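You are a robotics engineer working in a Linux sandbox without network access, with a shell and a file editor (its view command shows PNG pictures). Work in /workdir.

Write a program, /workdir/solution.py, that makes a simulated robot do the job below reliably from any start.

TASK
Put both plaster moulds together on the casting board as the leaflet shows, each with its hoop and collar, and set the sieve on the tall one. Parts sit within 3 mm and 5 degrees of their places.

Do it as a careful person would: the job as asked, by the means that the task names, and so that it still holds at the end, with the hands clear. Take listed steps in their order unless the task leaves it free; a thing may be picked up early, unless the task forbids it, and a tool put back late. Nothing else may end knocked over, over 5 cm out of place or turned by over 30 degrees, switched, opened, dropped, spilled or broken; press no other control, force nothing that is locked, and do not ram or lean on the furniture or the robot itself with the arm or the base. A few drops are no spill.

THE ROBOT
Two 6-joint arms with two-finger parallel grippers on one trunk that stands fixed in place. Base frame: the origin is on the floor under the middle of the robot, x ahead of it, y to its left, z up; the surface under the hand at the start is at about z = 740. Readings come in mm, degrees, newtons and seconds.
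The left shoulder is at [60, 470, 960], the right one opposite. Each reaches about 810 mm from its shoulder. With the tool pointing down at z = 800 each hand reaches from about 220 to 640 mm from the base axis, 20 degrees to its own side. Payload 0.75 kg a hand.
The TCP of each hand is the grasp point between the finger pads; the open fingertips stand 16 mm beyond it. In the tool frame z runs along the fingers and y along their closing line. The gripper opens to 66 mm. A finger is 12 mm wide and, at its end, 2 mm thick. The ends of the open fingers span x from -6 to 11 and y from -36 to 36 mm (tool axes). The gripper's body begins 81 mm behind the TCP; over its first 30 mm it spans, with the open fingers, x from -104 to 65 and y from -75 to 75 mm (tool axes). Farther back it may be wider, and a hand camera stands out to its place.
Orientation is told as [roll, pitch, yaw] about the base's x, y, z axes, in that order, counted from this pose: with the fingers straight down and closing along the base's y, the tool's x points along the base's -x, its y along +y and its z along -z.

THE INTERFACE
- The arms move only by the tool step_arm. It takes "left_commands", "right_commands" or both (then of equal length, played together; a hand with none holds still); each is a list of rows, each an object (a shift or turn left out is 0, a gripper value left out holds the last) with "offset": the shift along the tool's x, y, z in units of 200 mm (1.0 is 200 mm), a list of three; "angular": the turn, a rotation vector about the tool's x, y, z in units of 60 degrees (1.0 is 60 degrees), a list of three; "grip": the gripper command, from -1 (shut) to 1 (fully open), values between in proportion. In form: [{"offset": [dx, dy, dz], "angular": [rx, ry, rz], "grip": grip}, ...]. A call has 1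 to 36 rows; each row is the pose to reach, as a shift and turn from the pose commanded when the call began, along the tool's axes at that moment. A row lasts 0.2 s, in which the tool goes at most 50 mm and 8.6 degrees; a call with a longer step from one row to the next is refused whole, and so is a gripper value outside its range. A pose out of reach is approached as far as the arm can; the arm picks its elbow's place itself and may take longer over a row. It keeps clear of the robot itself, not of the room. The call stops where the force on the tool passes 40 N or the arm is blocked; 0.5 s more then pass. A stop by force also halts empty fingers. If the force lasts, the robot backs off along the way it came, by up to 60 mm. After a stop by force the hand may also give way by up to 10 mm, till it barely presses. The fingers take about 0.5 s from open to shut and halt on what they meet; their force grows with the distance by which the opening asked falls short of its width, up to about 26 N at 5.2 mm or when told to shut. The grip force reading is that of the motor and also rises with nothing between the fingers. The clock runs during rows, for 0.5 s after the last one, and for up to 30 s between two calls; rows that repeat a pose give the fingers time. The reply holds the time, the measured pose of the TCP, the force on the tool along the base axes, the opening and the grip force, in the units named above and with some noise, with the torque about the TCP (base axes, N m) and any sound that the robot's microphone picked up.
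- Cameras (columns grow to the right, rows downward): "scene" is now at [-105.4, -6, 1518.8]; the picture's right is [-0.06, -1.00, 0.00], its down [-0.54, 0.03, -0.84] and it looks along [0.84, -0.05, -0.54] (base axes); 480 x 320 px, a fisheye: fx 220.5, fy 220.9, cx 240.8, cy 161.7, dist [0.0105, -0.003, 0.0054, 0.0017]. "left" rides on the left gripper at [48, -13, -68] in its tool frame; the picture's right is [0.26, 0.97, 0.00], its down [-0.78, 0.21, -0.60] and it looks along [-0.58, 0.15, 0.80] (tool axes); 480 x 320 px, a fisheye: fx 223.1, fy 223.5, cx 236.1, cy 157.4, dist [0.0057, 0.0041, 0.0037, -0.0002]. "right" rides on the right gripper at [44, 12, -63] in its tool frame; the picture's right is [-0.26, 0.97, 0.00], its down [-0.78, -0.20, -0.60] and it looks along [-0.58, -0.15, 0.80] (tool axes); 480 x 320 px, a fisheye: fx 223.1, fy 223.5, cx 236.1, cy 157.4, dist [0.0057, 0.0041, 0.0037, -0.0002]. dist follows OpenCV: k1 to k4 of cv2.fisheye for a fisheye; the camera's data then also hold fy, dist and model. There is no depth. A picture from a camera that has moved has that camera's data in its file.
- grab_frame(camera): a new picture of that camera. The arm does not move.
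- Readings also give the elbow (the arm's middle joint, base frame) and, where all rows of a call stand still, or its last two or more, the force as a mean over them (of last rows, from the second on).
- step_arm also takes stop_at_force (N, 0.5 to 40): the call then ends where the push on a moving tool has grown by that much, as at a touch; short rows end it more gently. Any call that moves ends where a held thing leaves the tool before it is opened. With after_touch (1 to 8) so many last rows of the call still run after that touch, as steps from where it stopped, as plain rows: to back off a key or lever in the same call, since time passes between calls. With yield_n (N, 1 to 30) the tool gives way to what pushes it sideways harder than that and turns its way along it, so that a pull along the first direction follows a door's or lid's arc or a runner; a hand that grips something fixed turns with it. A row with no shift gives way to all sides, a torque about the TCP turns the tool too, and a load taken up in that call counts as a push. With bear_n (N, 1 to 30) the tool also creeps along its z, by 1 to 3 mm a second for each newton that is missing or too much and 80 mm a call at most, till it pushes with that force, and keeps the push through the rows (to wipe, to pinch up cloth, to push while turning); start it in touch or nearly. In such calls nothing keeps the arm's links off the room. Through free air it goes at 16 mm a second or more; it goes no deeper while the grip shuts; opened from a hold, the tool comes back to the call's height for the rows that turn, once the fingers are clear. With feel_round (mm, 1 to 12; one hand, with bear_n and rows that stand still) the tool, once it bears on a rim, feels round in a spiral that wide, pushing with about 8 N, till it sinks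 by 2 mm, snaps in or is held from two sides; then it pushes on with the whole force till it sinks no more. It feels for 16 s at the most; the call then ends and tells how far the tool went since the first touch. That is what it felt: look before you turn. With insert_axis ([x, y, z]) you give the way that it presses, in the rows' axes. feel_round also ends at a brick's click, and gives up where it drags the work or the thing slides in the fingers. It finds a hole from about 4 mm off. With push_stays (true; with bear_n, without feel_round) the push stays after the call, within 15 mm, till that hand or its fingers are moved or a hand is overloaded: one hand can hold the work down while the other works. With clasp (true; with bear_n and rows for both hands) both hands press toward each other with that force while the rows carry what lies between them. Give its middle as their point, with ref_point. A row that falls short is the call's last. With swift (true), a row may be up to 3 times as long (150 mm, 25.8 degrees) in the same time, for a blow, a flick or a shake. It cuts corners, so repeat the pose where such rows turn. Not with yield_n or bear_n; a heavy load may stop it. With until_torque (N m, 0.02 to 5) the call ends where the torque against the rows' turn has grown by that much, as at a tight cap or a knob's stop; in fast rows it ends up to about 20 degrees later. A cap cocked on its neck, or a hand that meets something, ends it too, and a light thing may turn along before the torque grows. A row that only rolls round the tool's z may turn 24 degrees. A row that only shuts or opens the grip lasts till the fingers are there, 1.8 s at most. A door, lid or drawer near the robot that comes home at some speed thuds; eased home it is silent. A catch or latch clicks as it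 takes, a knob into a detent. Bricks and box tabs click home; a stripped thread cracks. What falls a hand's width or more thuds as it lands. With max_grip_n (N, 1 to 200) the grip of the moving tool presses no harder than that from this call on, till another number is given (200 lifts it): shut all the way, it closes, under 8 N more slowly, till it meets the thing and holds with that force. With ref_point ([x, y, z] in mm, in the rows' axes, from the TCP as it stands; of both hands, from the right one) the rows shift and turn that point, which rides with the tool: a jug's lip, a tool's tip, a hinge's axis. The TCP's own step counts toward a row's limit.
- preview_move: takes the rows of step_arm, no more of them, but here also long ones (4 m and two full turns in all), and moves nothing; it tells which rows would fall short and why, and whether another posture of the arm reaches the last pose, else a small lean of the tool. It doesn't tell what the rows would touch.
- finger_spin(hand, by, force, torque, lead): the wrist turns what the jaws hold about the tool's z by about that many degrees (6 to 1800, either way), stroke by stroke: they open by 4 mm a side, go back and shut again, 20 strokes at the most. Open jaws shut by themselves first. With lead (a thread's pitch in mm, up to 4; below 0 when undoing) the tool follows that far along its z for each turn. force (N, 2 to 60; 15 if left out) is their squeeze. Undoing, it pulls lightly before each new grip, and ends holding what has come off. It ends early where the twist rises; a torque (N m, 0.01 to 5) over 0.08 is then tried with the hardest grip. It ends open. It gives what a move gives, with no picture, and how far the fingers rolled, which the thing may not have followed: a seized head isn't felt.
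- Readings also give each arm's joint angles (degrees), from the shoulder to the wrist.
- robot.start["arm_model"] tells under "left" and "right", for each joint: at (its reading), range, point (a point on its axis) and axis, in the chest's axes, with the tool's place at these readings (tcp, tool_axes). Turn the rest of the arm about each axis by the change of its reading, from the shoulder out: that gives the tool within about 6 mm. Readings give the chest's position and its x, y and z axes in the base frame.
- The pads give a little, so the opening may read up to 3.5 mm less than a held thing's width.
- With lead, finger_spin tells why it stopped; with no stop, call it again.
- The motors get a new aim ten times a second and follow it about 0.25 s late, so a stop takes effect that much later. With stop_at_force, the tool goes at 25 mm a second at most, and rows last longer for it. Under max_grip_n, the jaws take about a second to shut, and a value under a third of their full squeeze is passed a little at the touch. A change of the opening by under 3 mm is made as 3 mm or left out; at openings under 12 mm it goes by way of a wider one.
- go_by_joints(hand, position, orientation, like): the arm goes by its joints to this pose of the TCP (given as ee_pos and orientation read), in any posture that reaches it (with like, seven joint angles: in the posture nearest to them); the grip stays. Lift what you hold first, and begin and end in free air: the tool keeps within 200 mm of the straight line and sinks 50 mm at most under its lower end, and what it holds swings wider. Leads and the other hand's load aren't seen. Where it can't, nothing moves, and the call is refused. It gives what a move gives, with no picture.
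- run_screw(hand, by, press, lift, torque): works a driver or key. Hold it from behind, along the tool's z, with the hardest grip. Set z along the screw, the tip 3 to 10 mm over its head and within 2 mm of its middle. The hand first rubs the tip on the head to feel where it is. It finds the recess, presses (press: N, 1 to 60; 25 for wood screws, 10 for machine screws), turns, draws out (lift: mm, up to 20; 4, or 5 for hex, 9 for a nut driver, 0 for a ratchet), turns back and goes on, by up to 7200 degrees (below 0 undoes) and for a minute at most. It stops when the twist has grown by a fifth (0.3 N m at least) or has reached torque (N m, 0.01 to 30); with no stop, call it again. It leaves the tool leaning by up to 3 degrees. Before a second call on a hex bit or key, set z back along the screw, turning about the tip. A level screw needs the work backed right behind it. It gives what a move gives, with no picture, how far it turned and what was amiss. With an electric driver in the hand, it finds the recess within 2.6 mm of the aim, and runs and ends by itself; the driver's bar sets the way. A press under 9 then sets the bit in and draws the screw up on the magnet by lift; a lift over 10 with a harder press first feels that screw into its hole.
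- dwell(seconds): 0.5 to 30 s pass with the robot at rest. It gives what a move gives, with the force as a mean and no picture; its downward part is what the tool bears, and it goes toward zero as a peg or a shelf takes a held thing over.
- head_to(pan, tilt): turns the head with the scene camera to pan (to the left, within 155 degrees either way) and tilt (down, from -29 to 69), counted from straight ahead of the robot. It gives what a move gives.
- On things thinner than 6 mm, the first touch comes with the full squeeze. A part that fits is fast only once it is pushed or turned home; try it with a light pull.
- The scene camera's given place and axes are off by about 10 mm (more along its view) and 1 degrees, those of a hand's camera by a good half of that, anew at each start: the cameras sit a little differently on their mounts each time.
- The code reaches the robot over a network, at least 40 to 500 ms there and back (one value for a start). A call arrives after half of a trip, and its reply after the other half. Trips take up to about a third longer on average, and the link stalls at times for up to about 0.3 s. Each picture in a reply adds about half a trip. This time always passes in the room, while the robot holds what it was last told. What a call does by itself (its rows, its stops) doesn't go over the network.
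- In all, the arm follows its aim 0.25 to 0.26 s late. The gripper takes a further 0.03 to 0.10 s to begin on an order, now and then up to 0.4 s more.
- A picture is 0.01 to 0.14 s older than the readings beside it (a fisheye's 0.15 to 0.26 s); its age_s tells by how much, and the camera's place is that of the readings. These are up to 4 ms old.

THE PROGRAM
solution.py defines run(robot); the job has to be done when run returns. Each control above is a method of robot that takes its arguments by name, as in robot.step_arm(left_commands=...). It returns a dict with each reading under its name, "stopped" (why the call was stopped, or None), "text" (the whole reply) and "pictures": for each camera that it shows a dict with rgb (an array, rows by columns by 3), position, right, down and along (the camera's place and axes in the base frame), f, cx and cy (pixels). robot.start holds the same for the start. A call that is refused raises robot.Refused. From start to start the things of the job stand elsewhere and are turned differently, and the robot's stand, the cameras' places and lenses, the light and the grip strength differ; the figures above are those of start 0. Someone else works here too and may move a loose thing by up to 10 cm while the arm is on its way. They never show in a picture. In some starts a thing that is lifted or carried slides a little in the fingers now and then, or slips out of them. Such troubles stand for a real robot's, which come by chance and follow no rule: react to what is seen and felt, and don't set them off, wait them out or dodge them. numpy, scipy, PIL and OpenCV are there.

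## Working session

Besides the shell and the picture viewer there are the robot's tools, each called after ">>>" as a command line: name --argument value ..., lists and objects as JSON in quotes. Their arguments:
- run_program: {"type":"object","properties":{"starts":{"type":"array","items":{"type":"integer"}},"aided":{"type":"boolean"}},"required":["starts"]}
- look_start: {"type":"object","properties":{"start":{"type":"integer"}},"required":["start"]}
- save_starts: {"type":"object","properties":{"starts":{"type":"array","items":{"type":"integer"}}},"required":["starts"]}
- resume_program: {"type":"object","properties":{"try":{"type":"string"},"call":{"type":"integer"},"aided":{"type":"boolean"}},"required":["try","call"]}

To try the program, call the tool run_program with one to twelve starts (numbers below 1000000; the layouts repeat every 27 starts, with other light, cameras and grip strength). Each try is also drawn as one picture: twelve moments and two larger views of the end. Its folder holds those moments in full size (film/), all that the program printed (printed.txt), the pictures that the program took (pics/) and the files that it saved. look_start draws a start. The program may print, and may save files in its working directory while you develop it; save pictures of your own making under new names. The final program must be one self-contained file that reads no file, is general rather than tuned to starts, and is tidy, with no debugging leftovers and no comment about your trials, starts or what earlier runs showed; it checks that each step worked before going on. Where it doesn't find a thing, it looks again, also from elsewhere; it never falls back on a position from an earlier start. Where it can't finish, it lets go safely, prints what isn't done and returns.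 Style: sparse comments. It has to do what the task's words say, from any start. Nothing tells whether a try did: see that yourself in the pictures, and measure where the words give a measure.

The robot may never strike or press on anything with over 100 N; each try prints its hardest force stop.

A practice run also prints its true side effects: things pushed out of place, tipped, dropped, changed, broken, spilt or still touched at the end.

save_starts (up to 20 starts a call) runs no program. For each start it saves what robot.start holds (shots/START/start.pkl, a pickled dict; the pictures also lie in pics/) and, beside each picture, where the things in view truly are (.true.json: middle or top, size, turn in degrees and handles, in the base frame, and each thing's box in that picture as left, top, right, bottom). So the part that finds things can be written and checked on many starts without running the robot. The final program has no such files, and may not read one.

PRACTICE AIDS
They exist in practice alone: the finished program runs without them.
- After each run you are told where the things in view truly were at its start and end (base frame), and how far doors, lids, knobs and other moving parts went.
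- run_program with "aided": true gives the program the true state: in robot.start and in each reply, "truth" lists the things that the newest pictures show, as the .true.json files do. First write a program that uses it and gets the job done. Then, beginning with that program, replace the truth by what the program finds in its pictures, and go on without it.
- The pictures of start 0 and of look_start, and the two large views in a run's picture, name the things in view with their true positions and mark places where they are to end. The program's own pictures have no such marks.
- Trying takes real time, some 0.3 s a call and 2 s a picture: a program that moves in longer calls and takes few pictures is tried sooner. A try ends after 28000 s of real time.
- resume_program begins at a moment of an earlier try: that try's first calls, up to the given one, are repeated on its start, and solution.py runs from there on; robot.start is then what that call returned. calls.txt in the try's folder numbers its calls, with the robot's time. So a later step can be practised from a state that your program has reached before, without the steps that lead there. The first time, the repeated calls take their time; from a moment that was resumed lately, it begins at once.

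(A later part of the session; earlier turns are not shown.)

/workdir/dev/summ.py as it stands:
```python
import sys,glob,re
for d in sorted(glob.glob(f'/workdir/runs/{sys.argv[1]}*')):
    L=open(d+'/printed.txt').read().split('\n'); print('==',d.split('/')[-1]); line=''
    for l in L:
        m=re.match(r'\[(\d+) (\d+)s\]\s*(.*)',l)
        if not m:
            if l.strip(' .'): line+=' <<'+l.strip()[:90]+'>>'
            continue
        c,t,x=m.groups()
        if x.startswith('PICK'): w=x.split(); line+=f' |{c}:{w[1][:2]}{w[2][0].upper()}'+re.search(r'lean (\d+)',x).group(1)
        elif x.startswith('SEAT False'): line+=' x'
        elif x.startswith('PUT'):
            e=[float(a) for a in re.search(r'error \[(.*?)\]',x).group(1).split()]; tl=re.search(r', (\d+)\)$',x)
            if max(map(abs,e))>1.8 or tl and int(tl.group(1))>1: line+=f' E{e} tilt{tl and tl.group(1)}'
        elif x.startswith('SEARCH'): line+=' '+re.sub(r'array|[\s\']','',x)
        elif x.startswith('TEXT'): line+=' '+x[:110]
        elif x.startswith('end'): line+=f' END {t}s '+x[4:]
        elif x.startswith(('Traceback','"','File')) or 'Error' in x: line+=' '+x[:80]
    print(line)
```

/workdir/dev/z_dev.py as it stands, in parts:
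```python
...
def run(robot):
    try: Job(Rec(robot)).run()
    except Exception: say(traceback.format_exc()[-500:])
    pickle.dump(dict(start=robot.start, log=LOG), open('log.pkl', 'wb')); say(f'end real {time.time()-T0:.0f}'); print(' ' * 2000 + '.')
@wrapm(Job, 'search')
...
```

>>> run_program --starts '[30,33,34,37,38,42,46,49]' --aided true

```text
start 30: the program ran to its end; ended at 1120 s after 556 calls; force stops 0; side effects: none; picture: runs/023_start30/film.png
truly, at the start (base frame, mm): vase mould foot middle [566.0, 210.0, 756.0], turned -97.0 degrees; vase mould quarter middle [305.0, 254.0, 790.0], turned 161.0 degrees; vase mould quarter middle [360.0, 359.0, 790.0], turned -105.0 degrees; vase mould quarter middle [300.0, -28.0, 790.0], turned -26.0 degrees; vase mould quarter middle [381.0, 96.0, 790.0], turned -92.0 degrees; red hoop middle [656.0, 412.0, 748.0], turned 43.0 degrees; vase mould collar middle [426.0, 242.0, 755.0], turned 170.0 degrees; yellow slip sieve middle [384.0, -322.0, 757.0], turned -141.0 degrees; egg cup mould foot middle [522.0, -288.0, 756.0], turned -147.0 degrees; egg cup mould half middle [305.0, -251.0, 770.0], turned -90.0 degrees; egg cup mould half middle [300.0, -440.0, 770.0], turned 148.0 degrees; blue hoop middle [526.0, -478.0, 748.0], turned 3.0 degrees; egg cup mould collar middle [649.0, -457.0, 752.0], turned -172.0 degrees
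truly, at the end (base frame, mm): vase mould foot middle [475.0, 20.0, 772.0], turned -90.0 degrees; vase mould quarter middle [474.0, -11.0, 822.0], turned -1.0 degrees; vase mould quarter middle [505.0, 19.0, 822.0], turned 89.0 degrees; vase mould quarter middle [445.0, 21.0, 822.0], turned -90.0 degrees; vase mould quarter middle [121.0, 189.0, 63.0], turned 86.0 degrees; red hoop middle [656.0, 412.0, 748.0], turned 43.0 degrees; vase mould collar middle [426.0, 242.0, 755.0], turned 170.0 degrees; yellow slip sieve middle [384.0, -322.0, 757.0], turned -141.0 degrees; egg cup mould foot middle [474.0, -131.0, 772.0], turned -90.0 degrees; egg cup mould half middle [456.0, -130.0, 802.0], turned -90.0 degrees; egg cup mould half middle [492.0, -131.0, 802.0], turned 90.0 degrees; blue hoop middle [526.0, -478.0, 748.0], turned 3.0 degrees; egg cup mould collar middle [649.0, -457.0, 752.0], turned -172.0 degrees
alse)]
[556 1120s] Traceback (most recent call last):
  File "solution.py", line 1485, in run
    try: Job(Rec(robot)).run()
         ~~~~~~~~~~~~~~~~~~~^^
  File "solution.py", line 1414, in run
    self.fill(place)
    ~~~~~~~~~^^^^^^^
  File "solution.py", line 1378, in fill
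    detour = plan_detour(world, move.thing if move else spare[0], LIFT, goals, place.entry)
                                                        ~~~~~^^^
IndexError: list index out of range

[556 1120s] end real 902
                                                                                                                                                                                                                                                                                                                                                                                                                                                                                                                                                                                                                                                                                                                                                                                                                                                                                                                                                                                                                                                                                                                                                                                                                                                                                                                                                                                                                                                                                                                                                                                                                                                                                                                                                                                                                                                                                                                                                                                                                                                                                .

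start 33: the program ran to its end; ended at 1167 s after 662 calls; force stops 0; side effects: mould vase hoop is still touched; picture: runs/023_start33/film.png
truly, at the start (base frame, mm): vase mould foot middle [648.0, 299.0, 756.0], turned -92.0 degrees; vase mould quarter middle [441.0, 330.0, 790.0], turned 151.0 degrees; vase mould quarter middle [345.0, 415.0, 790.0], turned 112.0 degrees; vase mould quarter middle [346.0, 320.0, 790.0], turned -72.0 degrees; vase mould quarter middle [362.0, 68.0, 790.0], turned -42.0 degrees; red hoop middle [539.0, 532.0, 748.0], turned -21.0 degrees; vase mould collar middle [351.0, 205.0, 755.0], turned -81.0 degrees; yellow slip sieve middle [394.0, -369.0, 757.0], turned 80.0 degrees; egg cup mould foot middle [572.0, -267.0, 756.0], turned -164.0 degrees; egg cup mould half middle [362.0, -86.0, 770.0], turned -85.0 degrees; egg cup mould half middle [389.0, -220.0, 770.0], turned -94.0 degrees; blue hoop middle [648.0, -401.0, 748.0], turned 179.0 degrees; egg cup mould collar middle [622.0, -160.0, 752.0], turned 88.0 degrees
truly, at the end (base frame, mm): vase mould foot middle [476.0, 69.0, 772.0], turned -180.0 degrees; vase mould quarter middle [476.0, 99.0, 822.0], turned 180.0 degrees; vase mould quarter middle [475.0, 39.0, 822.0], turned -1.0 degrees; vase mould quarter middle [505.0, 69.0, 822.0], turned 90.0 degrees; vase mould quarter middle [445.0, 69.0, 822.0], turned -90.0 degrees; red hoop middle [476.0, 70.0, 892.0], turned -90.0 degrees; vase mould collar middle [351.0, 205.0, 755.0], turned -81.0 degrees; yellow slip sieve middle [394.0, -369.0, 757.0], turned 80.0 degrees; egg cup mould foot middle [475.0, -80.0, 772.0], turned -90.0 degrees; egg cup mould half middle [457.0, -80.0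, 802.0], turned -90.0 degrees; egg cup mould half middle [493.0, -80.0, 802.0], turned 90.0 degrees; blue hoop middle [474.0, -80.0, 810.0], turned -89.0 degrees; egg cup mould collar middle [622.0, -160.0, 752.0], turned 88.0 degrees; leaflet middle [770.0, -4.0, 873.0], turned -91.0 degrees
thing.kind} does not go in')
<run_path>.Trouble: the rhoop does not go in

During handling of the above exception, another exception occurred:

Traceback (most recent call last):
  File "solution.py", line 1485, in run
    try: Job(Rec(robot)).run()
         ~~~~~~~~~~~~~~~~~~~^^
  File "solution.py", line 1418, in run
    self.recover()
    ~~~~~~~~~~~~^^
  File "solution.py", line 1400, in recover
    raise Trouble('still holding')
<run_path>.Trouble: still holding

[662 1167s] end real 932
                                                                                                                                                                                                                                                                                                                                                                                                                                                                                                                                                                                                                                                                                                                                                                                                                                                                                                                                                                                                                                                                                                                                                                                                                                                                                                                                                                                                                                                                                                                                                                                                                                                                       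                                                                                                                                                                                                                                                                                                                                                                                                         .

start 34: the program ran to its end; ended at 658 s after 339 calls; force stops 0; side effects: none; picture: runs/023_start34/film.png
truly, at the start (base frame, mm): vase mould foot middle [548.0, 275.0, 756.0], turned -105.0 degrees; vase mould quarter middle [287.0, 212.0, 790.0], turned 66.0 degrees; vase mould quarter middle [311.0, 325.0, 790.0], turned -105.0 degrees; vase mould quarter middle [390.0, 481.0, 790.0], turned 29.0 degrees; vase mould quarter middle [589.0, 45.0, 790.0], turned 64.0 degrees; red hoop middle [574.0, 493.0, 748.0], turned 84.0 degrees; vase mould collar middle [393.0, 197.0, 755.0], turned -5.0 degrees; yellow slip sieve middle [301.0, -323.0, 757.0], turned -123.0 degrees; egg cup mould foot middle [516.0, -261.0, 756.0], turned -125.0 degrees; egg cup mould half middle [351.0, -21.0, 770.0], turned 105.0 degrees; egg cup mould half middle [316.0, -115.0, 770.0], turned 10.0 degrees; blue hoop middle [498.0, -527.0, 748.0], turned -41.0 degrees; egg cup mould collar middle [320.0, -200.0, 752.0], turned -19.0 degrees
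truly, at the end (base frame, mm): vase mould foot middle [474.0, 71.0, 772.0], turned -90.0 degrees; vase mould quarter middle [444.0, 72.0, 822.0], turned -90.0 degrees; vase mould quarter middle [474.0, 41.0, 822.0], turned 0.0 degrees; vase mould quarter middle [505.0, 71.0, 822.0], turned 90.0 degrees; vase mould quarter middle [589.0, 45.0, 790.0], turned 64.0 degrees; red hoop middle [574.0, 493.0, 748.0], turned 84.0 degrees; vase mould collar middle [393.0, 197.0, 755.0], turned -5.0 degrees; yellow slip sieve middle [301.0, -323.0, 757.0], turned -123.0 degrees; egg cup mould foot middle [476.0, -80.0, 772.0], turned -90.0 degrees; egg cup mould half middle [494.0, -79.0, 802.0], turned 90.0 degrees; egg cup mould half middle [458.0, -80.0, 802.0], turned -90.0 degrees; blue hoop middle [498.0, -527.0, 748.0], turned -41.0 degrees; egg cup mould collar middle [320.0, -200.0, 752.0], turned -19.0 degrees
ha:0.61 qu:0.76 qu:0.70 qu:0.58 qu:0.61 vc:0.60 play [ 0.04 -0.01 -0.    0.05 -0.01 -0.02]
[338 648s]      moved quarter [ 0.6 -0.8  1.7  0.3  0.4  0.5]
[338 648s]   PUT quarter error [ 0.  -0.6  1.7  0.5  0.4  0.5] est [445.7  73.3 826.7] truth ([444.0, 72.0, 822.0], -90.0, 0)
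found no way to bring the vase quarter
found no way to bring the vase quarter
found no way to bring the vase quarter
found no way to bring the vase quarter
found no way to bring the vase quarter
[339 658s] end real 572
                                                                                                                                                                                                                                                                                                                                                                                                                                                                                                                                                                                                                                                                                                                                                                                                                                                                                                                                                                                                                                                                                                                                                                                                                                                                                                                                                                                                                                                                                                                                                                                                                                                                                                                                                                                                                                                                                                                                                                                                                                                                                .

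start 37: the program ran to its end; ended at 1106 s after 536 calls; force stops 0; side effects: none; picture: runs/023_start37/film.png
truly, at the start (base frame, mm): vase mould foot middle [582.0, 241.0, 756.0], turned 2.0 degrees; vase mould quarter middle [424.0, 393.0, 790.0], turned -41.0 degrees; vase mould quarter middle [400.0, 232.0, 790.0], turned -87.0 degrees; vase mould quarter middle [370.0, 80.0, 790.0], turned -126.0 degrees; vase mould quarter middle [319.0, -111.0, 790.0], turned 67.0 degrees; red hoop middle [491.0, 531.0, 748.0], turned -6.0 degrees; vase mould collar middle [305.0, 486.0, 755.0], turned -93.0 degrees; yellow slip sieve middle [491.0, -388.0, 757.0], turned -2.0 degrees; egg cup mould foot middle [341.0, -253.0, 756.0], turned 62.0 degrees; egg cup mould half middle [491.0, -273.0, 770.0], turned -137.0 degrees; egg cup mould half middle [295.0, -407.0, 770.0], turned -36.0 degrees; blue hoop middle [508.0, -496.0, 748.0], turned 15.0 degrees; egg cup mould collar middle [602.0, -101.0, 752.0], turned -116.0 degrees
truly, at the end (base frame, mm): vase mould foot middle [474.0, 71.0, 772.0], turned 0.0 degrees; vase mould quarter middle [475.0, 40.0, 822.0], turned 2.0 degrees; vase mould quarter middle [444.0, 70.0, 822.0], turned -90.0 degrees; vase mould quarter middle [323.0, 131.0, 757.0], turned -117.0 degrees; vase mould quarter middle [505.0, 71.0, 822.0], turned 91.0 degrees; red hoop middle [491.0, 531.0, 748.0], turned -6.0 degrees; vase mould collar middle [305.0, 486.0, 755.0], turned -93.0 degrees; yellow slip sieve middle [491.0, -388.0, 757.0], turned -2.0 degrees; egg cup mould foot middle [474.0, -81.0, 772.0], turned 90.0 degrees; egg cup mould half middle [493.0, -81.0, 802.0], turned 91.0 degrees;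 egg cup mould half middle [456.0, -81.0, 802.0], turned -91.0 degrees; blue hoop middle [508.0, -496.0, 748.0], turned 15.0 degrees; egg cup mould collar middle [602.0, -101.0, 752.0], turned -116.0 degrees
6 qu:0.86 qu:0.63 ec:0.79 play [ 0.01 -0.   -0.04 -0.01  0.01  0.05]
[528 1090s]      moved quarter [ 0.1  0.  -0.1  0.  -0.1 -0. ]
[528 1090s]   SEAT True [-0.7  0.5  0.8  0.3 -0.1 -0.3] J [-29.4  54.8  61.3 -47.9  69.9 -72.7]
[535 1100s] look59 bo:0.86 vf:0.70 ef:0.83 ha:0.66 qu:0.76 qu:0.75 qu:0.80 play [ 0.02 -0.05 -0.02  0.02  0.04 -0.01]
[535 1100s]   PUT quarter error [ 0.7  1.1 -0.9  0.4 -0.1  0.1] est [443.9  72.3 824.3] truth ([444.0, 70.0, 822.0], -90.0, 0)
[536 1106s] end real 814
                                                                                                                                                                                                                                                                                                                                                                                                                                                                                                                                                                                                                                                                                                                                                                                                                                                                                                                                                                                                                                                                                                                                                                                                                                                                                                                                                                                                                                                                                                                                                                                                                                                                                                                                                              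                                                                                                                                                                                                                                                                                                                  .

start 38: the program ran to its end; ended at 1324 s after 649 calls; force stops 0; side effects: none; picture: runs/023_start38/film.png
truly, at the start (base frame, mm): vase mould foot middle [598.0, 266.0, 756.0], turned -39.0 degrees; vase mould quarter middle [453.0, 447.0, 790.0], turned -109.0 degrees; vase mould quarter middle [362.0, 444.0, 790.0], turned 136.0 degrees; vase mould quarter middle [426.0, 122.0, 790.0], turned -106.0 degrees; vase mould quarter middle [320.0, 164.0, 790.0], turned 105.0 degrees; red hoop middle [718.0, 493.0, 748.0], turned -122.0 degrees; vase mould collar middle [419.0, 259.0, 755.0], turned 73.0 degrees; yellow slip sieve middle [459.0, -424.0, 757.0], turned 180.0 degrees; egg cup mould foot middle [533.0, -263.0, 756.0], turned -45.0 degrees; egg cup mould half middle [371.0, 11.0, 770.0], turned -12.0 degrees; egg cup mould half middle [647.0, -127.0, 770.0], turned 39.0 degrees; blue hoop middle [703.0, -420.0, 748.0], turned 35.0 degrees; egg cup mould collar middle [345.0, -328.0, 752.0], turned -114.0 degrees
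truly, at the end (base frame, mm): vase mould foot middle [525.0, 71.0, 772.0], turned -90.0 degrees; vase mould quarter middle [555.0, 71.0, 822.0], turned 90.0 degrees; vase mould quarter middle [526.0, 40.0, 822.0], turned 0.0 degrees; vase mould quarter middle [335.0, 98.0, 757.0], turned -74.0 degrees; vase mould quarter middle [420.0, 73.0, 760.0], turned 1.0 degrees; red hoop middle [718.0, 493.0, 748.0], turned -122.0 degrees; vase mould collar middle [419.0, 259.0, 755.0], turned 73.0 degrees; yellow slip sieve middle [459.0, -424.0, 757.0], turned 180.0 degrees; egg cup mould foot middle [524.0, -80.0, 772.0], turned -90.0 degrees; egg cup mould half middle [542.0, -80.0, 802.0], turned 90.0 degrees; egg cup mould half middle [505.0, -80.0, 802.0], turned -90.0 degrees; blue hoop middle [703.0, -420.0, 748.0], turned 35.0 degrees; egg cup mould collar middle [345.0, -328.0, 752.0], turned -114.0 degrees
38.6   60.5   37.4  -18.1   72.3 -123.9]
[647 1315s] TEXT step_arm stopped in row 5 (left hand): the held thing left the tool; the commanded pose is now the measured one ["left joints allow a turn about the tool's z of: [300.0, -50.0]", 'stopped in row 5 (left hand): the held thing left the tool; the commanded pose is now the measured one']
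the left arm was stopped (stopped in row 5 (left hand): the held thing left the tool; the commanded pose is now the measured one)
[649 1324s] end real 926
                                                                                                                                                                                                                                                                                                                                                                                                                                                                                                                                                                                                                                                                                                                                                                                                                                                                                                                                                                                                                                                                                                                                                                                                                                                                                                                                                                                                                                                                                                                                                                                                                                                                                                                                                                                                                                                                                                                                                                                                                                                                                .

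start 42: the program ran to its end; ended at 332 s after 117 calls; force stops 0; side effects: none; picture: runs/023_start42/film.png
truly, at the start (base frame, mm): vase mould foot middle [625.0, 248.0, 756.0], turned -84.0 degrees; vase mould quarter middle [388.0, 471.0, 790.0], turned -173.0 degrees; vase mould quarter middle [428.0, 348.0, 790.0], turned 112.0 degrees; vase mould quarter middle [374.0, 252.0, 790.0], turned -80.0 degrees; vase mould quarter middle [313.0, 281.0, 790.0], turned -84.0 degrees; red hoop middle [615.0, 453.0, 748.0], turned -128.0 degrees; vase mould collar middle [466.0, 246.0, 755.0], turned -84.0 degrees; yellow slip sieve middle [483.0, -417.0, 757.0], turned -15.0 degrees; egg cup mould foot middle [656.0, -207.0, 756.0], turned -157.0 degrees; egg cup mould half middle [373.0, 46.0, 770.0], turned 129.0 degrees; egg cup mould half middle [487.0, -248.0, 770.0], turned 9.0 degrees; blue hoop middle [647.0, -359.0, 748.0], turned 159.0 degrees; egg cup mould collar middle [378.0, -100.0, 752.0], turned 3.0 degrees
truly, at the end (base frame, mm): vase mould foot middle [625.0, 248.0, 756.0], turned -84.0 degrees; vase mould quarter middle [388.0, 471.0, 790.0], turned -173.0 degrees; vase mould quarter middle [428.0, 348.0, 790.0], turned 112.0 degrees; vase mould quarter middle [374.0, 252.0, 790.0], turned -80.0 degrees; vase mould quarter middle [313.0, 281.0, 790.0], turned -84.0 degrees; red hoop middle [615.0, 453.0, 748.0], turned -128.0 degrees; vase mould collar middle [466.0, 246.0, 755.0], turned -84.0 degrees; yellow slip sieve middle [483.0, -417.0, 757.0], turned -15.0 degrees; egg cup mould foot middle [656.0, -207.0, 756.0], turned -157.0 degrees; egg cup mould half middle [373.0, 46.0, 770.0], turned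 129.0 degrees; egg cup mould half middle [487.0, -248.0, 770.0], turned 9.0 degrees; blue hoop middle [647.0, -359.0, 748.0], turned 159.0 degrees; egg cup mould collar middle [378.0, -100.0, 752.0], turned 3.0 degrees
17 331s] PICK vfoot left at [626.3 248.7 755.7] lean 20 w 43.5 cost 4.4 to [525.9  70.7 756. ] real 300
no clear way
[117 331s] PICK vfoot left at [626.3 248.7 755.7] lean 20 w 43.5 cost 4.4 to [525.9  70.7 756. ] real 310
no clear way
[117 331s] PICK vfoot left at [626.3 248.7 755.7] lean 20 w 43.5 cost 4.4 to [525.9  70.7 756. ] real 316
no clear way
[117 331s] PICK vfoot left at [626.3 248.7 755.7] lean 20 w 43.5 cost 4.4 to [525.9  70.7 756. ] real 322
no clear way
[117 331s] end real 324
                                                                                                                                                                                                                                                                                                                                                                                                                                                                                                                                                                                                                                                                                                                                                                                                                                                                                                                                                                                                                                                                                                                                                                                                                                                                                                                                                                                                                                                                                                                                                                                                                                                                                                                                                  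                                                                                                                                                                                                                                                                                                                              .

start 46: the program ran to its end; ended at 1197 s after 626 calls; force stops 0; side effects: mould cup hoop is still touched; picture: runs/023_start46/film.png
truly, at the start (base frame, mm): vase mould foot middle [575.0, 240.0, 756.0], turned -82.0 degrees; vase mould quarter middle [350.0, 411.0, 790.0], turned 99.0 degrees; vase mould quarter middle [313.0, 305.0, 790.0], turned 119.0 degrees; vase mould quarter middle [295.0, 87.0, 790.0], turned 120.0 degrees; vase mould quarter middle [306.0, -109.0, 790.0], turned 47.0 degrees; red hoop middle [604.0, 423.0, 748.0], turned -65.0 degrees; vase mould collar middle [403.0, 201.0, 755.0], turned 93.0 degrees; yellow slip sieve middle [686.0, -467.0, 757.0], turned 40.0 degrees; egg cup mould foot middle [597.0, -300.0, 756.0], turned -80.0 degrees; egg cup mould half middle [317.0, -13.0, 770.0], turned -59.0 degrees; egg cup mould half middle [311.0, -299.0, 770.0], turned -85.0 degrees; blue hoop middle [425.0, -421.0, 748.0], turned -133.0 degrees; egg cup mould collar middle [326.0, -198.0, 752.0], turned 95.0 degrees
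truly, at the end (base frame, mm): vase mould foot middle [475.0, 20.0, 772.0], turned -90.0 degrees; vase mould quarter middle [476.0, -11.0, 822.0], turned 1.0 degrees; vase mould quarter middle [444.0, 19.0, 822.0], turned -89.0 degrees; vase mould quarter middle [474.0, 51.0, 822.0], turned -180.0 degrees; vase mould quarter middle [506.0, 19.0, 822.0], turned 90.0 degrees; red hoop middle [604.0, 423.0, 748.0], turned -65.0 degrees; vase mould collar middle [403.0, 201.0, 755.0], turned 93.0 degrees; yellow slip sieve middle [686.0, -467.0, 757.0], turned 40.0 degrees; egg cup mould foot middle [475.0, -130.0, 772.0], turned -90.0 degrees; egg cup mould half middle [493.0, -131.0, 802.0], turned 89.0 degrees; egg cup mould half middle [457.0, -130.0, 802.0], turned -92.0 degrees; blue hoop middle [474.0, -133.0, 857.0], turned -89.0 degrees; egg cup mould collar middle [326.0, -198.0, 752.0], turned 95.0 degrees; leaflet middle [793.0, 39.0, 873.0], turned -88.0 degrees
thing.kind} does not go in')
<run_path>.Trouble: the bhoop does not go in

During handling of the above exception, another exception occurred:

Traceback (most recent call last):
  File "solution.py", line 1485, in run
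    try: Job(Rec(robot)).run()
         ~~~~~~~~~~~~~~~~~~~^^
  File "solution.py", line 1418, in run
    self.recover()
    ~~~~~~~~~~~~^^
  File "solution.py", line 1400, in recover
    raise Trouble('still holding')
<run_path>.Trouble: still holding

[626 1197s] end real 895
                                                                                                                                                                                                                                                                                                                                                                                                                                                                                                                                                                                                                                                                                                                                                                                                                                                                                                                                                                                                                                                                                                                                                                                                                                                                                                                                                                                                                                                                                                                                                                                                                                                                                                                                                                                                                                                                                                                                                                                                                                                                                .

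start 49: the program ran to its end; ended at 1168 s after 673 calls; force stops 0; side effects: none; picture: runs/023_start49/film.png
truly, at the start (base frame, mm): vase mould foot middle [575.0, 175.0, 756.0], turned -92.0 degrees; vase mould quarter middle [338.0, 263.0, 790.0], turned -163.0 degrees; vase mould quarter middle [440.0, 244.0, 790.0], turned -7.0 degrees; vase mould quarter middle [315.0, -29.0, 790.0], turned 179.0 degrees; vase mould quarter middle [418.0, 129.0, 790.0], turned 151.0 degrees; red hoop middle [554.0, 361.0, 748.0], turned 147.0 degrees; vase mould collar middle [322.0, 417.0, 755.0], turned 62.0 degrees; yellow slip sieve middle [363.0, -447.0, 757.0], turned -145.0 degrees; egg cup mould foot middle [313.0, -310.0, 756.0], turned -172.0 degrees; egg cup mould half middle [325.0, -124.0, 770.0], turned -135.0 degrees; egg cup mould half middle [606.0, -145.0, 770.0], turned -107.0 degrees; blue hoop middle [522.0, -503.0, 748.0], turned 104.0 degrees; egg cup mould collar middle [548.0, -306.0, 752.0], turned -18.0 degrees
truly, at the end (base frame, mm): vase mould foot middle [476.0, 20.0, 772.0], turned -90.0 degrees; vase mould quarter middle [476.0, -11.0, 822.0], turned 1.0 degrees; vase mould quarter middle [507.0, 21.0, 822.0], turned 91.0 degrees; vase mould quarter middle [475.0, 50.0, 822.0], turned -179.0 degrees; vase mould quarter middle [446.0, 19.0, 822.0], turned -90.0 degrees; red hoop middle [477.0, 19.0, 838.0], turned 89.0 degrees; vase mould collar middle [475.0, 18.0, 880.0], turned 118.0 degrees; yellow slip sieve middle [475.0, 18.0, 906.0], turned 169.0 degrees; egg cup mould foot middle [476.0, -130.0, 772.0], turned 90.0 degrees; egg cup mould half middle [494.0, -131.0, 802.0], turned 90.0 degrees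; egg cup mould half middle [458.0, -131.0, 802.0], turned -90.0 degrees; blue hoop middle [476.0, -131.0, 810.0], turned 91.0 degrees; egg cup mould collar middle [475.0, -132.0, 837.0], turned -2.0 degrees
0.76 qu:0.70 rh:0.71 vc:0.38 play [ 0.02 -0.   -0.   -0.01  0.02 -0.01]
[664 1149s]      moved sieve [-0.   0.3 -0.1  0.  -0.  -0. ]
[664 1149s]   SEAT True [-0.2  0.1  0.4 -0.6  0.1  0. ] J [ 46.7  51.9  48.2  10.7  50.6 -16.3]
[672 1162s] look119 bo:0.91 vf:0.85 qu:0.61 qu:0.74 rh:0.76 vc:0.54 si:0.89 play [ 0.06 -0.02 -0.02  0.02  0.03 -0.  ]
[672 1162s]   PUT sieve error [ 0.9 -1.  -1.   0.2  0.1  0.2] est [477.2  17.8 905.9] truth ([475.0, 18.0, 906.0], 169.0, 0)
[673 1168s] end real 924
                                                                                                                                                                                                                                                                                                                                                                                                                                                                                                                                                                                                                                                                                                                                                                                                                                                                                                                                                                                                                                                                                                                                                                                                                                                                                                                                                                                                                                                                                                                                                                                                                                                                                                                                                              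                                                                                                                                                                                                                                                                                                                  .
```

```bash
cd /workdir/dev; sed -i "s/; print(' ' \* 2000 + '.')//" z_dev.py; python3 summ.py 023 | sed 's/the commanded pose is now the measured one//g; s/TEXT step_arm//g' | cut -c1-1300
```

```text
== 023_start30
 |61:vfL20 |111:efR5 |150:haR15 |192:haR0 |228:quL25 |268:quL25 <<the quarter is not where it was>> SEARCH[(quarter,False)] |357:quL30 SEARCH[(quarter,False)] |459:quR25 SEARCH[(quarter,False)] Traceback (most recent call last): <<File "solution.py", line 1485, in run>> <<try: Job(Rec(robot)).run()>> <<~~~~~~~~~~~~~~~~~~~^^>> <<File "solution.py", line 1414, in run>> <<self.fill(place)>> <<~~~~~~~~~^^^^^^^>> <<File "solution.py", line 1378, in fill>> <<detour = plan_detour(world, move.thing if move else spare[0], LIFT, goals, place.entry)>> <<~~~~~^^^>> <<IndexError: list index out of range>> END 1120s real 902
== 023_start33
 SEARCH[(quarter,([443.,328.,793.]))] |117:vfL25 |165:efR10 |203:haR10 |242:haR5 |284:quL20 |329:quL20 E[1.5, -0.5, -2.0, 0.1, -0.4, -0.8] tilt0 |372:quL5 x x |455:quL5 |499:bhR10 |535:bhR5 |578:rhL5 x x x x <<the rhoop does not go in>> <<raise Trouble(f'the {thing.kind} does not go in')>> <<<run_path>.Trouble: the rhoop does not go in>> <<During handling of the above exception, another exception occurred:>> <<Traceback (most recent call last):>> <<File "solution.py", line 1485, in run>> <<try: Job(Rec(robot)).run()>> <<~~~~~~~~~~~~~~~~~~~^^>> <<File "solution.py", line 1418, in run>> <<self.recover()>> <<~~~~~~~~~~~~^^>> <<File "solution.py",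 line 1400, in recover>> <<raise Trouble('still holding')>> <<<run_path>.Trouble: still holding>> END 1167s real 932
== 023_start34
 |61:vfL10 |100:efR10 |137:haR10 |176:haR10 |218:quL15 |258:quL15 |298:quL10 <<found no way to bring the vase quarter>> <<found no way to bring the vase quarter>> <<found no way to bring the vase quarter>> <<found no way to bring the vase quarter>> <<found no way to bring the vase quarter>> END 658s real 572
== 023_start37
 |61:vfL15 |104:efR5 |141:haR10 |179:haR10 |217:quL25 |257:quL15  stopped in row 8 (left hand): the held thing left the tool; the commanded pose is now the measur <<the left arm was stopped (stopped in row 8 (left hand): the held thing left the tool; the >> SEARCH[(quarter,False)] |331:quL10 SEARCH[(quarter,False)] <<found no way to bring the vase quarter>> SEARCH[(quarter,False)] |495:quL45 END 1106s real 814
== 023_start38
 |61:vfL20 <<the vfoot is not where it was>> SEARCH[(vfoot,([651.,240.,756.]))] |128:vfL25 |173:efR15 |219:haR20 |257:haR30 |298:haR15 |346:quL25 |384:quL25 |426:quL20  stopped in row 9 (left hand): the held thing left the tool; the commanded pose is now the measur <<the left arm was stopped (stopped in row 9 (left hand): the held thing left the tool; the >> SEARCH[(quarter,False)] |501:quL40 E[2.0, 2.4, -1.3, 0.2, -0.3, -0.3] tilt0 SEARCH[(quarter,False)] |603:quL20 x  stopped in row 5 (left hand): the held thing left the tool; the commanded pose is now the measur <<the left arm was stopped (stopped in row 5 (left hand): the held thing left the tool; the >> END 1324s real 926
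== 023_start42
 SEARCH[(quarter,([383.,471.,793.]))] |117:vfL20 <<no clear way>> |117:vfL20 <<no clear way>> |117:vfL20 <<no clear way>> |117:vfL20 <<no clear way>> END 331s real 324
== 023_start46
 |61:vfL20 <<the vfoot is not where it was>> SEARCH[(vfoot,([550.,294.,756.]))] |128:vfL20 |170:efR10 |211:haR0 |250:haR5 |285:quL25 |322:quL30 |364:quL20 x x x E[0.4, 3.0, -0.8, 1.0, 0.2, -0.2] tilt0 |463:quL5 E[-3.1, -3.2, 1.7, -0.0, 0.2, 2.7] tilt0 |499:quL20 |550:bhR5 x x x x <<the bhoop does not go in>> <<raise Trouble(f'the {thing.kind} does not go in')>> <<<run_path>.Trouble: the bhoop does not go in>> <<During handling of the above exception, another exception occurred:>> <<Traceback (most recent call last):>> <<File "solution.py", line 1485, in run>> <<try: Job(Rec(robot)).run()>> <<~~~~~~~~~~~~~~~~~~~^^>> <<File "solution.py", line 1418, in run>> <<self.recover()>> <<~~~~~~~~~~~~^^>> <<File "solution.py", line 1400, in recover>> <<raise Trouble('still holding')>> <<<run_path>.Trouble: still holding>> END 1197s real 895
== 023_start49
 |61:vfL20 |103:efR10 |147:haR5 |184:haR20 |225:quL25 |266:quL25 x |328:quL15 |375:quL10 |416:bhR5 x x |478:rhL10 x |543:ecR5 |586:vcL20 |631:siR30 END 1168s real 924
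```

```bash
cd /workdir/dev; show(){ awk -v a="$2" -v b="$3" '{n=substr($1,2)+0} /^\[/{p=(n>=a&&n<=b)} p' ../runs/$1/printed.txt | cut -c1-${4:-150} | sed 's/ play \[.*//'; }; show 023_start30 268 310; echo; show 023_start37 257 278; echo; show 023_start38 426 446; echo; show 023_start38 603 649
```

```text
[268 503s] look39 bo:0.91 vf:0.68 ef:0.84 ha:0.55 qu:0.74 qu:0.67 qu:0.67 vc:0.69
[268 503s]      moved quarter [-1.1 -0.1  0.2  0.2 -0.7 -0.1]
[268 503s]   PUT quarter error [ 0.2 -0.6 -0.4 -0.  -0.2 -0.5] est [507.5  17.7 824.9] truth ([505.0, 19.0, 822.0], 90.0, 0)
[268 503s] PICK quarter left at [384.8  95.4 792.9] lean 25 w 26.7 cost 3.0 to [477.9  18.6 772. ] real 445
[273 518s] look40 bo:0.78 vf:0.80 qu:0.68 qu:0.77 qu:0.67
[277 524s] look41 bo:0.74 vf:0.76 qu:0.69 qu:0.79 qu:0.81
[277 524s]   settle [-0.1  0.5 -1.7  0.2  0.3  0.2] -> [-0.1  0.5 -1.7  0.2  0.3  0.2] 0
[278 527s]   settle [ 0.1 -0.5 -1.2  0.1  0.1  0.1] -> [ 0.1 -0.5 -1.2  0.1  0.1  0.1] 0
[282 533s] look42 qu*:0.33 bo:0.68 vf:0.77 qu:0.74 qu:0.83
[282 533s]      moved quarter [0.6 4.1 0.6 2.4 0.3 1.5]
[282 533s]   width 24.2 inhand-nominal [-1.9 -0.3  1.2 -1.8 -2.1 -1. ]
[286 543s] look43 qu*:0.30 bo:0.84 vf:0.64 ef:0.76 ha:0.65 ha:0.70 qu:0.76
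[286 543s]      moved quarter [-0.2  1.6 -0.2  1.3  0.3  0.6]
[290 550s] look44 qu*:0.33 bo:0.80 vf:0.71 ef:0.80 ha:0.70 ha:0.76 qu:0.64
[290 550s]      moved quarter [ 0.1  1.  -0.8 -0.2  0.4 -0.1]
[292 552s]   settle [ 0.5 -0.3  0.2 -0.1 -0.3 -0.1] -> [ 0.5 -0.3  0.2 -0.1 -0.3 -0.1] 0
[294 553s] look45 qu*:0.33 bo:0.80 vf:0.67 ef:0.77 ha:0.67 ha:0.75 qu:0.67
[294 553s]      moved quarter [ 0.1  0.  -0.  -0.1 -0.  -0.1]
[294 553s]   settle [ 0.5 -0.5  0.3 -0.1 -0.4 -0.1] -> [ 0.5 -0.5  0.3 -0.1 -0.4 -0.1] 0
[299 560s] look46 qu*:0.23 bo:0.86 vf:0.62 ef:0.79 ha:0.71 ha:0.79 qu:0.63
[299 560s]      moved quarter [-0.8 -0.9  1.2 -3.3  2.1 -0. ]
the quarter is not where it was

[257 488s] look40 bo:0.94 vf:0.72 ef:0.89 ha:0.54 ha:0.69 qu:0.81 qu:0.74 qu:0.65
[257 488s]   PUT quarter error [-0.2 -0.1 -0.5 -0.  -0.2 -0.3] est [503.5  73.  824.8] truth ([504.0, 70.0, 822.0], 90.0, 0)
[257 488s] PICK quarter left at [369.7  82.2 793. ] lean 15 w 27.8 cost 2.0 to [474.3  73.2 772. ] real 449
[262 504s] look41 bo:0.95 vf:0.82 ef:0.90 ha:0.81 ha:0.74 qu:0.78 qu:0.82
[267 512s] look42 bo:0.93 vf:0.81 ef:0.89 ha:0.82 ha:0.74 qu:0.79 qu:0.86 ec:0.77
[267 512s]   settle [-0.2 -0.2 -0.9  0.2  0.  -0.1] -> [-0.2 -0.2 -0.9  0.2  0.  -0.1] 0
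[268 515s]   settle [-0.2  1.  -1.1  0.4  0.2 -0. ] -> [-0.2  1.  -1.1  0.4  0.2 -0. ] 0
[272 521s] look43 qu*:0.74 bo:0.86 vf:0.75 ef:0.89 ha:0.81 ha:0.76 qu:0.96 ec:0.74
[272 521s]      moved quarter [-0.4  0.7  0.2 -0.1  1.3  0.6]
[272 521s]   width 26.8 inhand-nominal [-0.4 -0.4 -1.7 -1.6  0.3 -0.4]
[273 524s] TEXT step_arm stopped in row 8 (left hand): the held thing left the tool; the commanded pose is now the measured one ["left joints allow a 
the left arm was stopped (stopped in row 8 (left hand): the held thing left the tool; the commanded pose is now the measured one)

[426 830s] look58 bo:0.93 vf:0.76 ef:0.85 ha:0.79 ha:0.81 qu:0.73 qu:0.73 qu:0.71 qu:0.73
[426 830s]      moved quarter [ 1.   0.2  0.5 -0.7  0.1 -0.7]
[426 830s]   PUT quarter error [ 0.6  1.2  0.5  0.1  0.2 -0.7] est [526.   37.9 825.6] truth ([526.0, 40.0, 822.0], -1.0, 0)
[426 830s] PICK quarter left at [426.9 120.7 793.2] lean 20 w 29.0 cost 1.3 to [525.3  68.3 772. ] real 645
[431 847s] look59 bo:0.74 vf:0.65 qu:0.65 qu:0.78 qu:0.71 qu:0.79 vc:0.76
[436 855s] look60 bo:0.72 vf:0.71 qu:0.61 qu:0.77 qu:0.81 qu:0.86 vc:0.66
[436 855s]   settle [ 0.  -0.7 -0.8  0.1  0.2  0.1] -> [ 0.  -0.7 -0.8  0.1  0.2  0.1] 0
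[438 859s]   settle [-0.7 -1.3 -1.2 -0.1  0.  -0.6] -> [ 0.2  0.9 -1.4  0.4  0.3  0.4] 1
[442 865s] look61 qu*:0.83 bo:0.74 vf:0.73 qu:0.68 qu:0.90 qu:0.85 vc:0.64
[442 865s]      moved quarter [-0.9  1.4  0.8  3.9  1.8  0. ]
[442 865s]   width 26.3 inhand-nominal [-1.2  0.4 -2.3  1.8  3.8  0.3]
[443 869s] TEXT step_arm stopped in row 9 (left hand): the held thing left the tool; the commanded pose is now the measured one ["left joints allow a 
the left arm was stopped (stopped in row 9 (left hand): the held thing left the tool; the commanded pose is now the measured one)

[603 1237s] SEARCH [('quarter', False)]
[603 1237s] PICK quarter left at [521.5 319.1 793.3] lean 20 w 29.0 cost 1.5 to [525.1  68.2 772. ] real 873
[607 1258s] look69 qu:0.68 rh:0.63 vc:0.69
[612 1266s] look70 qu:0.77 rh:0.68 vc:0.70
[612 1266s]   settle [-0.5  0.3 -1.4 -0.3  0.2 -0.1] -> [-0.5  0.3 -1.4 -0.3  0.2 -0.1] 0
[613 1269s]   settle [ 0.4  0.3 -0.9 -0.1 -0.1 -0.2] -> [ 0.4  0.3 -0.9 -0.1 -0.1 -0.2] 0
[617 1276s] look71 qu*:0.52 vc:0.67
[617 1276s]      moved quarter [-1.  15.3 -4.4 11.9  1.4  0.4]
[617 1276s]   width 25.7 inhand-nominal [ 3.4  0.   6.2  1.6 11.7  0.1]
[621 1284s] look72 qu*:0.61 bo:0.95 vf:0.77 vc:0.75
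[621 1284s]      moved quarter [ 0.4 -0.6 -1.9 -1.7 -0.2  2.7]
[625 1292s] look73 qu*:0.56 vf:0.66 qu:0.71 qu:0.75 vc:0.68
[625 1292s]      moved quarter [ -1.   -9.2  -1.6 -11.6   1.1   0.8]
[633 1300s]   settle [ 2.4  0.1  0.  -0.4 -0.2  0.1] -> [ 0.4 -1.  -3.4 -0.1  0.2  0. ] 6
[635 1301s] look74 qu*:0.33 bo:0.87 vf:0.61 qu:0.70 qu:0.81 vc:0.66
[635 1301s]      moved quarter [-0.9  1.4  1.3  5.6  0.6  0.9]
[641 1307s]   settle [-1.8  4.9 -6.7  5.4  0.9 -1. ] -> [ 2.7  4.3 -5.   0.6  0.   0.4] 6
[646 1312s] look75 qu*:0.41 bo:0.44 vf:0.32 ef:0.81 qu:0.23 vc:0.67
[646 1312s]      moved quarter [ 0.2  6.9 -2.4  4.9 -0.2 -0.7]
[646 1312s]   SEAT False [  1.7  45.1 -11.   10.5   1.    1. ] J [ -38.6   60.5   37.4  -18.1   72.3 -123.9]
[647 1315s] TEXT step_arm stopped in row 5 (left hand): the held thing left the tool; the commanded pose is now the measured one ["left joints allow a
the left arm was stopped (stopped in row 5 (left hand): the held thing left the tool; the commanded pose is now the measured one)
[649 1324s] end real 926
                                                                                                                                                      
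```

```bash
cd /workdir/dev; cat > show.py <<'E'
import sys,cv2,numpy as np,glob
ims=[]; A=sys.argv[1:]; n=sum('_' not in a or '.' in a for a in A)
for a in A:
    if '_' in a and '.' not in a: run=glob.glob(f'/workdir/runs/{a}*')[0]; continue
    im=cv2.imread(f'{run}/v{int(a):03d}.jpg' if a.isdigit() else sorted(glob.glob(f'{run}/film/*'))[int(a[1:])] if a[0]=='f' else f'{run}/{a}')
    ims.append(cv2.resize(im,(690,460) if n<5 else (540,360),interpolation=cv2.INTER_AREA))
n=2 if len(ims)<5 else 3
while len(ims)%n and len(ims)>1: ims.append(ims[0]*0)
cv2.imwrite('/workdir/tmp/a.png',np.vstack([np.hstack(ims[i:i+n]) for i in range(0,len(ims),n)]))
E
cat > seg.sh <<'E'
awk -v a="$2" -v b="$3" '{n=substr($1,2)+0} /^\[/{p=(n>=a&&n<=b)} p' /workdir/runs/$1/printed.txt | cut -c1-${4:-150} | sed 's/ play \[.*//'
E
python3 show.py 023_start30 41 42 46 023_start38 70 71 72 73 74 75
```

```text
(no output)
```

View /workdir/tmp/a.png

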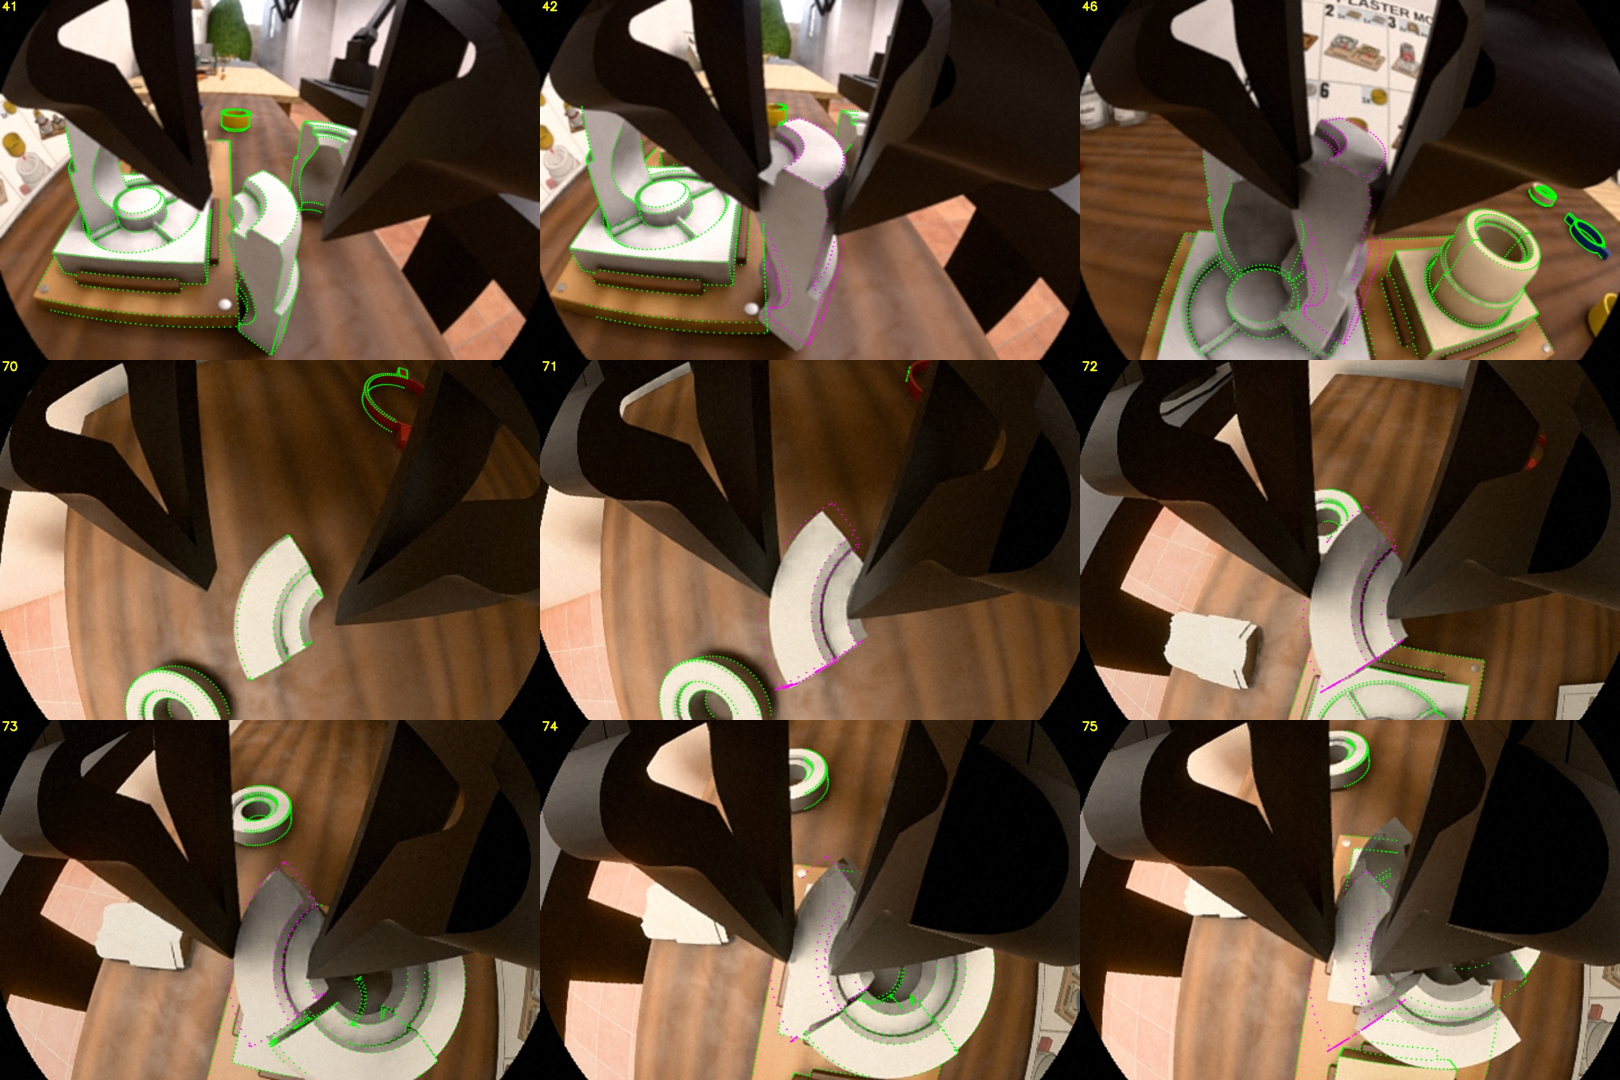

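```bash
cd /workdir/dev; bash seg.sh 023_start33 590 640 130 | grep -v "settle.* 0$" | head -34; echo; bash seg.sh 023_start46 564 600 130 | grep -v "settle.* 0$" | head -24
```

```text
[591 1078s]   settle [-0.7 -1.5  0.1 -0.2  0.4 -0.1] -> [-1.2  0.4  0.3  0.1  0.   0.1] 2
[596 1087s] look90 rh*:0.65
[596 1087s]      moved rhoop [-1.5 -0.6 -0.1  2.1 -0.4  0.9]
[596 1087s]   width 10.9 inhand-nominal [ 0.1  0.  -0.5 -2.2 -0.4 -1.1]
[599 1094s] look91 rh*:0.72 bo:0.96 vf:0.52 qu:0.69 qu:0.71 qu:0.49 qu:0.55
[599 1094s]      moved rhoop [ 0.   0.   0.  -0.  -0.1 -0.1]
[603 1100s] look92 rh*:0.75 bo:0.89 vf:0.66 qu:0.64 qu:0.68 qu:0.67 vc:0.65
[603 1100s]      moved rhoop [ 0.   0.1  0.  -0.   0.3  0.1]
[607 1104s] look93 rh*:0.74 bo:0.90 vf:0.66 qu:0.66 qu:0.70 qu:0.66 vc:0.68
[607 1104s]      moved rhoop [ 0.   0.  -0.1  0.  -0.  -0. ]
[608 1105s]   settle [ 1.  -0.2  1.8 -0.2 -0.1  0.1] -> [-0.2  0.   1.9 -0.2  0.2  0.1] 1
[611 1108s] look94 rh*:0.75 bo:0.92 vf:0.44 qu:0.66 qu:0.70 vc:0.71
[611 1108s]      moved rhoop [-0.   0.1 -0.3  0.1 -0.6 -0.3]
[616 1113s] look95 bo:0.87 qu:0.61 qu:0.63 vc:0.79
[616 1113s]      moved rhoop [ 1.9  0.4 11.9  0.3 12.9 -0.5]
[616 1113s]   SEAT False [  0.3   0.4 -11.7  12.6  -0.    0.7] J [ -39.3   51.4   58.9   -0.1   64.9 -124.7]
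[619 1118s] look96 rh*:0.77 bo:0.91 vf:0.58 qu:0.64 qu:0.44 qu:0.64 vc:0.67
[619 1118s]      moved rhoop [  0.5  -0.4 -10.4   0.6 -11.2   0.7]
[623 1122s] look97 rh*:0.72 bo:0.90 vf:0.63 qu:0.68 qu:0.59 qu:0.70 vc:0.66
[623 1122s]      moved rhoop [ 0.   0.  -0.  -0.1  0.2  0.1]
[626 1125s] look98 rh*:0.77 bo:0.94 qu:0.77 qu:0.72 vc:0.69
[626 1125s]      moved rhoop [-0.1  0.1 -0.2 -0.2 -0.6 -0.2]
[630 1129s] look99 bo:0.96 qu:0.71 qu:0.66 vc:0.77
[630 1129s]      moved rhoop [ 2.6  1.1 10.1  0.3 12.5 -1.1]
[630 1129s]   SEAT False [  0.6  -0.9 -10.5  12.2   0.6   0.8] J [ -40.    51.2   59.1    2.    64.7 -126.7]
[633 1134s] look100 rh*:0.72 bo:0.90 vf:0.64 qu:0.68 qu:0.63 qu:0.71 vc:0.65
[633 1134s]      moved rhoop [ -0.5  -1.3  -9.1  -0.  -10.8   1. ]
[637 1138s] look101 rh*:0.75 bo:0.88 vf:0.56 qu:0.71 qu:0.68 qu:0.71 vc:0.68
[637 1138s]      moved rhoop [ 0.   0.  -0.1 -0.  -0.1  0.2]
[638 1139s]   settle [-1.   0.3 -0.6 -0.1  0.1 -0.6] -> [-0.2  0.1  0.  -0.3 -0.  -0.2] 1

[565 1115s] look84 bh*:0.59
[565 1115s]      moved bhoop [ 1.2  0.4 -0.1  1.5  1.6  0. ]
[565 1115s]   width 10.9 inhand-nominal [-0.7 -0.1 -1.5  1.8 -1.8  0.1]
[569 1124s] look85 bh*:0.66 bo:0.98 ef:0.80 ha:0.57 ha:0.68 ec:0.72
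[569 1124s]      moved bhoop [-0.1 -0.1 -0.4  0.6 -0.2 -0.2]
[573 1131s] look86 bh*:0.66 bo:0.91 ef:0.76 ha:0.77 ha:0.50 ec:0.78
[573 1131s]      moved bhoop [-0.1 -0.1 -0.2  0.3 -0.4 -0.1]
[578 1136s]   settle [-0.4 -0.9 -0.2 -0.3 -0.3  0.2] -> [-0.7 -0.3  0.5  0.1 -0.1  0.3] 3
[580 1138s] look87 bh*:0.64 bo:0.89 ef:0.79 ha:0.74 ha:0.51 ec:0.75
[580 1138s]      moved bhoop [-0.  -0.1 -0.1  0.1  0.  -0.1]
[584 1143s] look88 bh*:0.73 bo:0.94 ha:0.81 ha:0.45 ec:0.73
[584 1143s]      moved bhoop [-1.1  0.2  0.  -0.8 -5.8  0.6]
[584 1143s]   SEAT False [ 1.4  0.5 -1.5 -5.6  0.6 -0.4] J [ 38.1  49.2  64.3  -7.7  66.2 129.5]
[587 1148s] look89 bh*:0.64 bo:0.93 ef:0.84 ha:0.74 ha:0.49 ec:0.76
[587 1148s]      moved bhoop [ 0.5 -0.3 -0.3  1.2  3.5 -0.5]
[591 1152s] look90 bh*:0.65 bo:0.97 ef:0.80 ha:0.77 ha:0.48 ec:0.78
[591 1152s]      moved bhoop [ 0.1 -0.1 -0.   0.3  0.9 -0.2]
[595 1156s] look91 bh*:0.62 bo:0.88 ha:0.80 ha:0.46 ec:0.77
[595 1156s]      moved bhoop [ 0.4  0.   0.3 -0.8  1.2  0. ]
[599 1162s] look92 bh*:0.85 bo:0.97 ef:0.53 ha:0.49 ha:0.21 ec:0.78
[599 1162s]      moved bhoop [-1.3  1.4  6.1  0.8 -8.1  1.1]
[599 1162s]   SEAT False [ 3.3  0.  -3.7 -5.4 -0.9 -0.9] J [ 39.   52.1  63.6 -10.   65.8 131.4]
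```

```bash
cd /workdir/dev; python3 show.py 023_start33 93 94 95 023_start46 87 88 92
```

```text
(no output)
```

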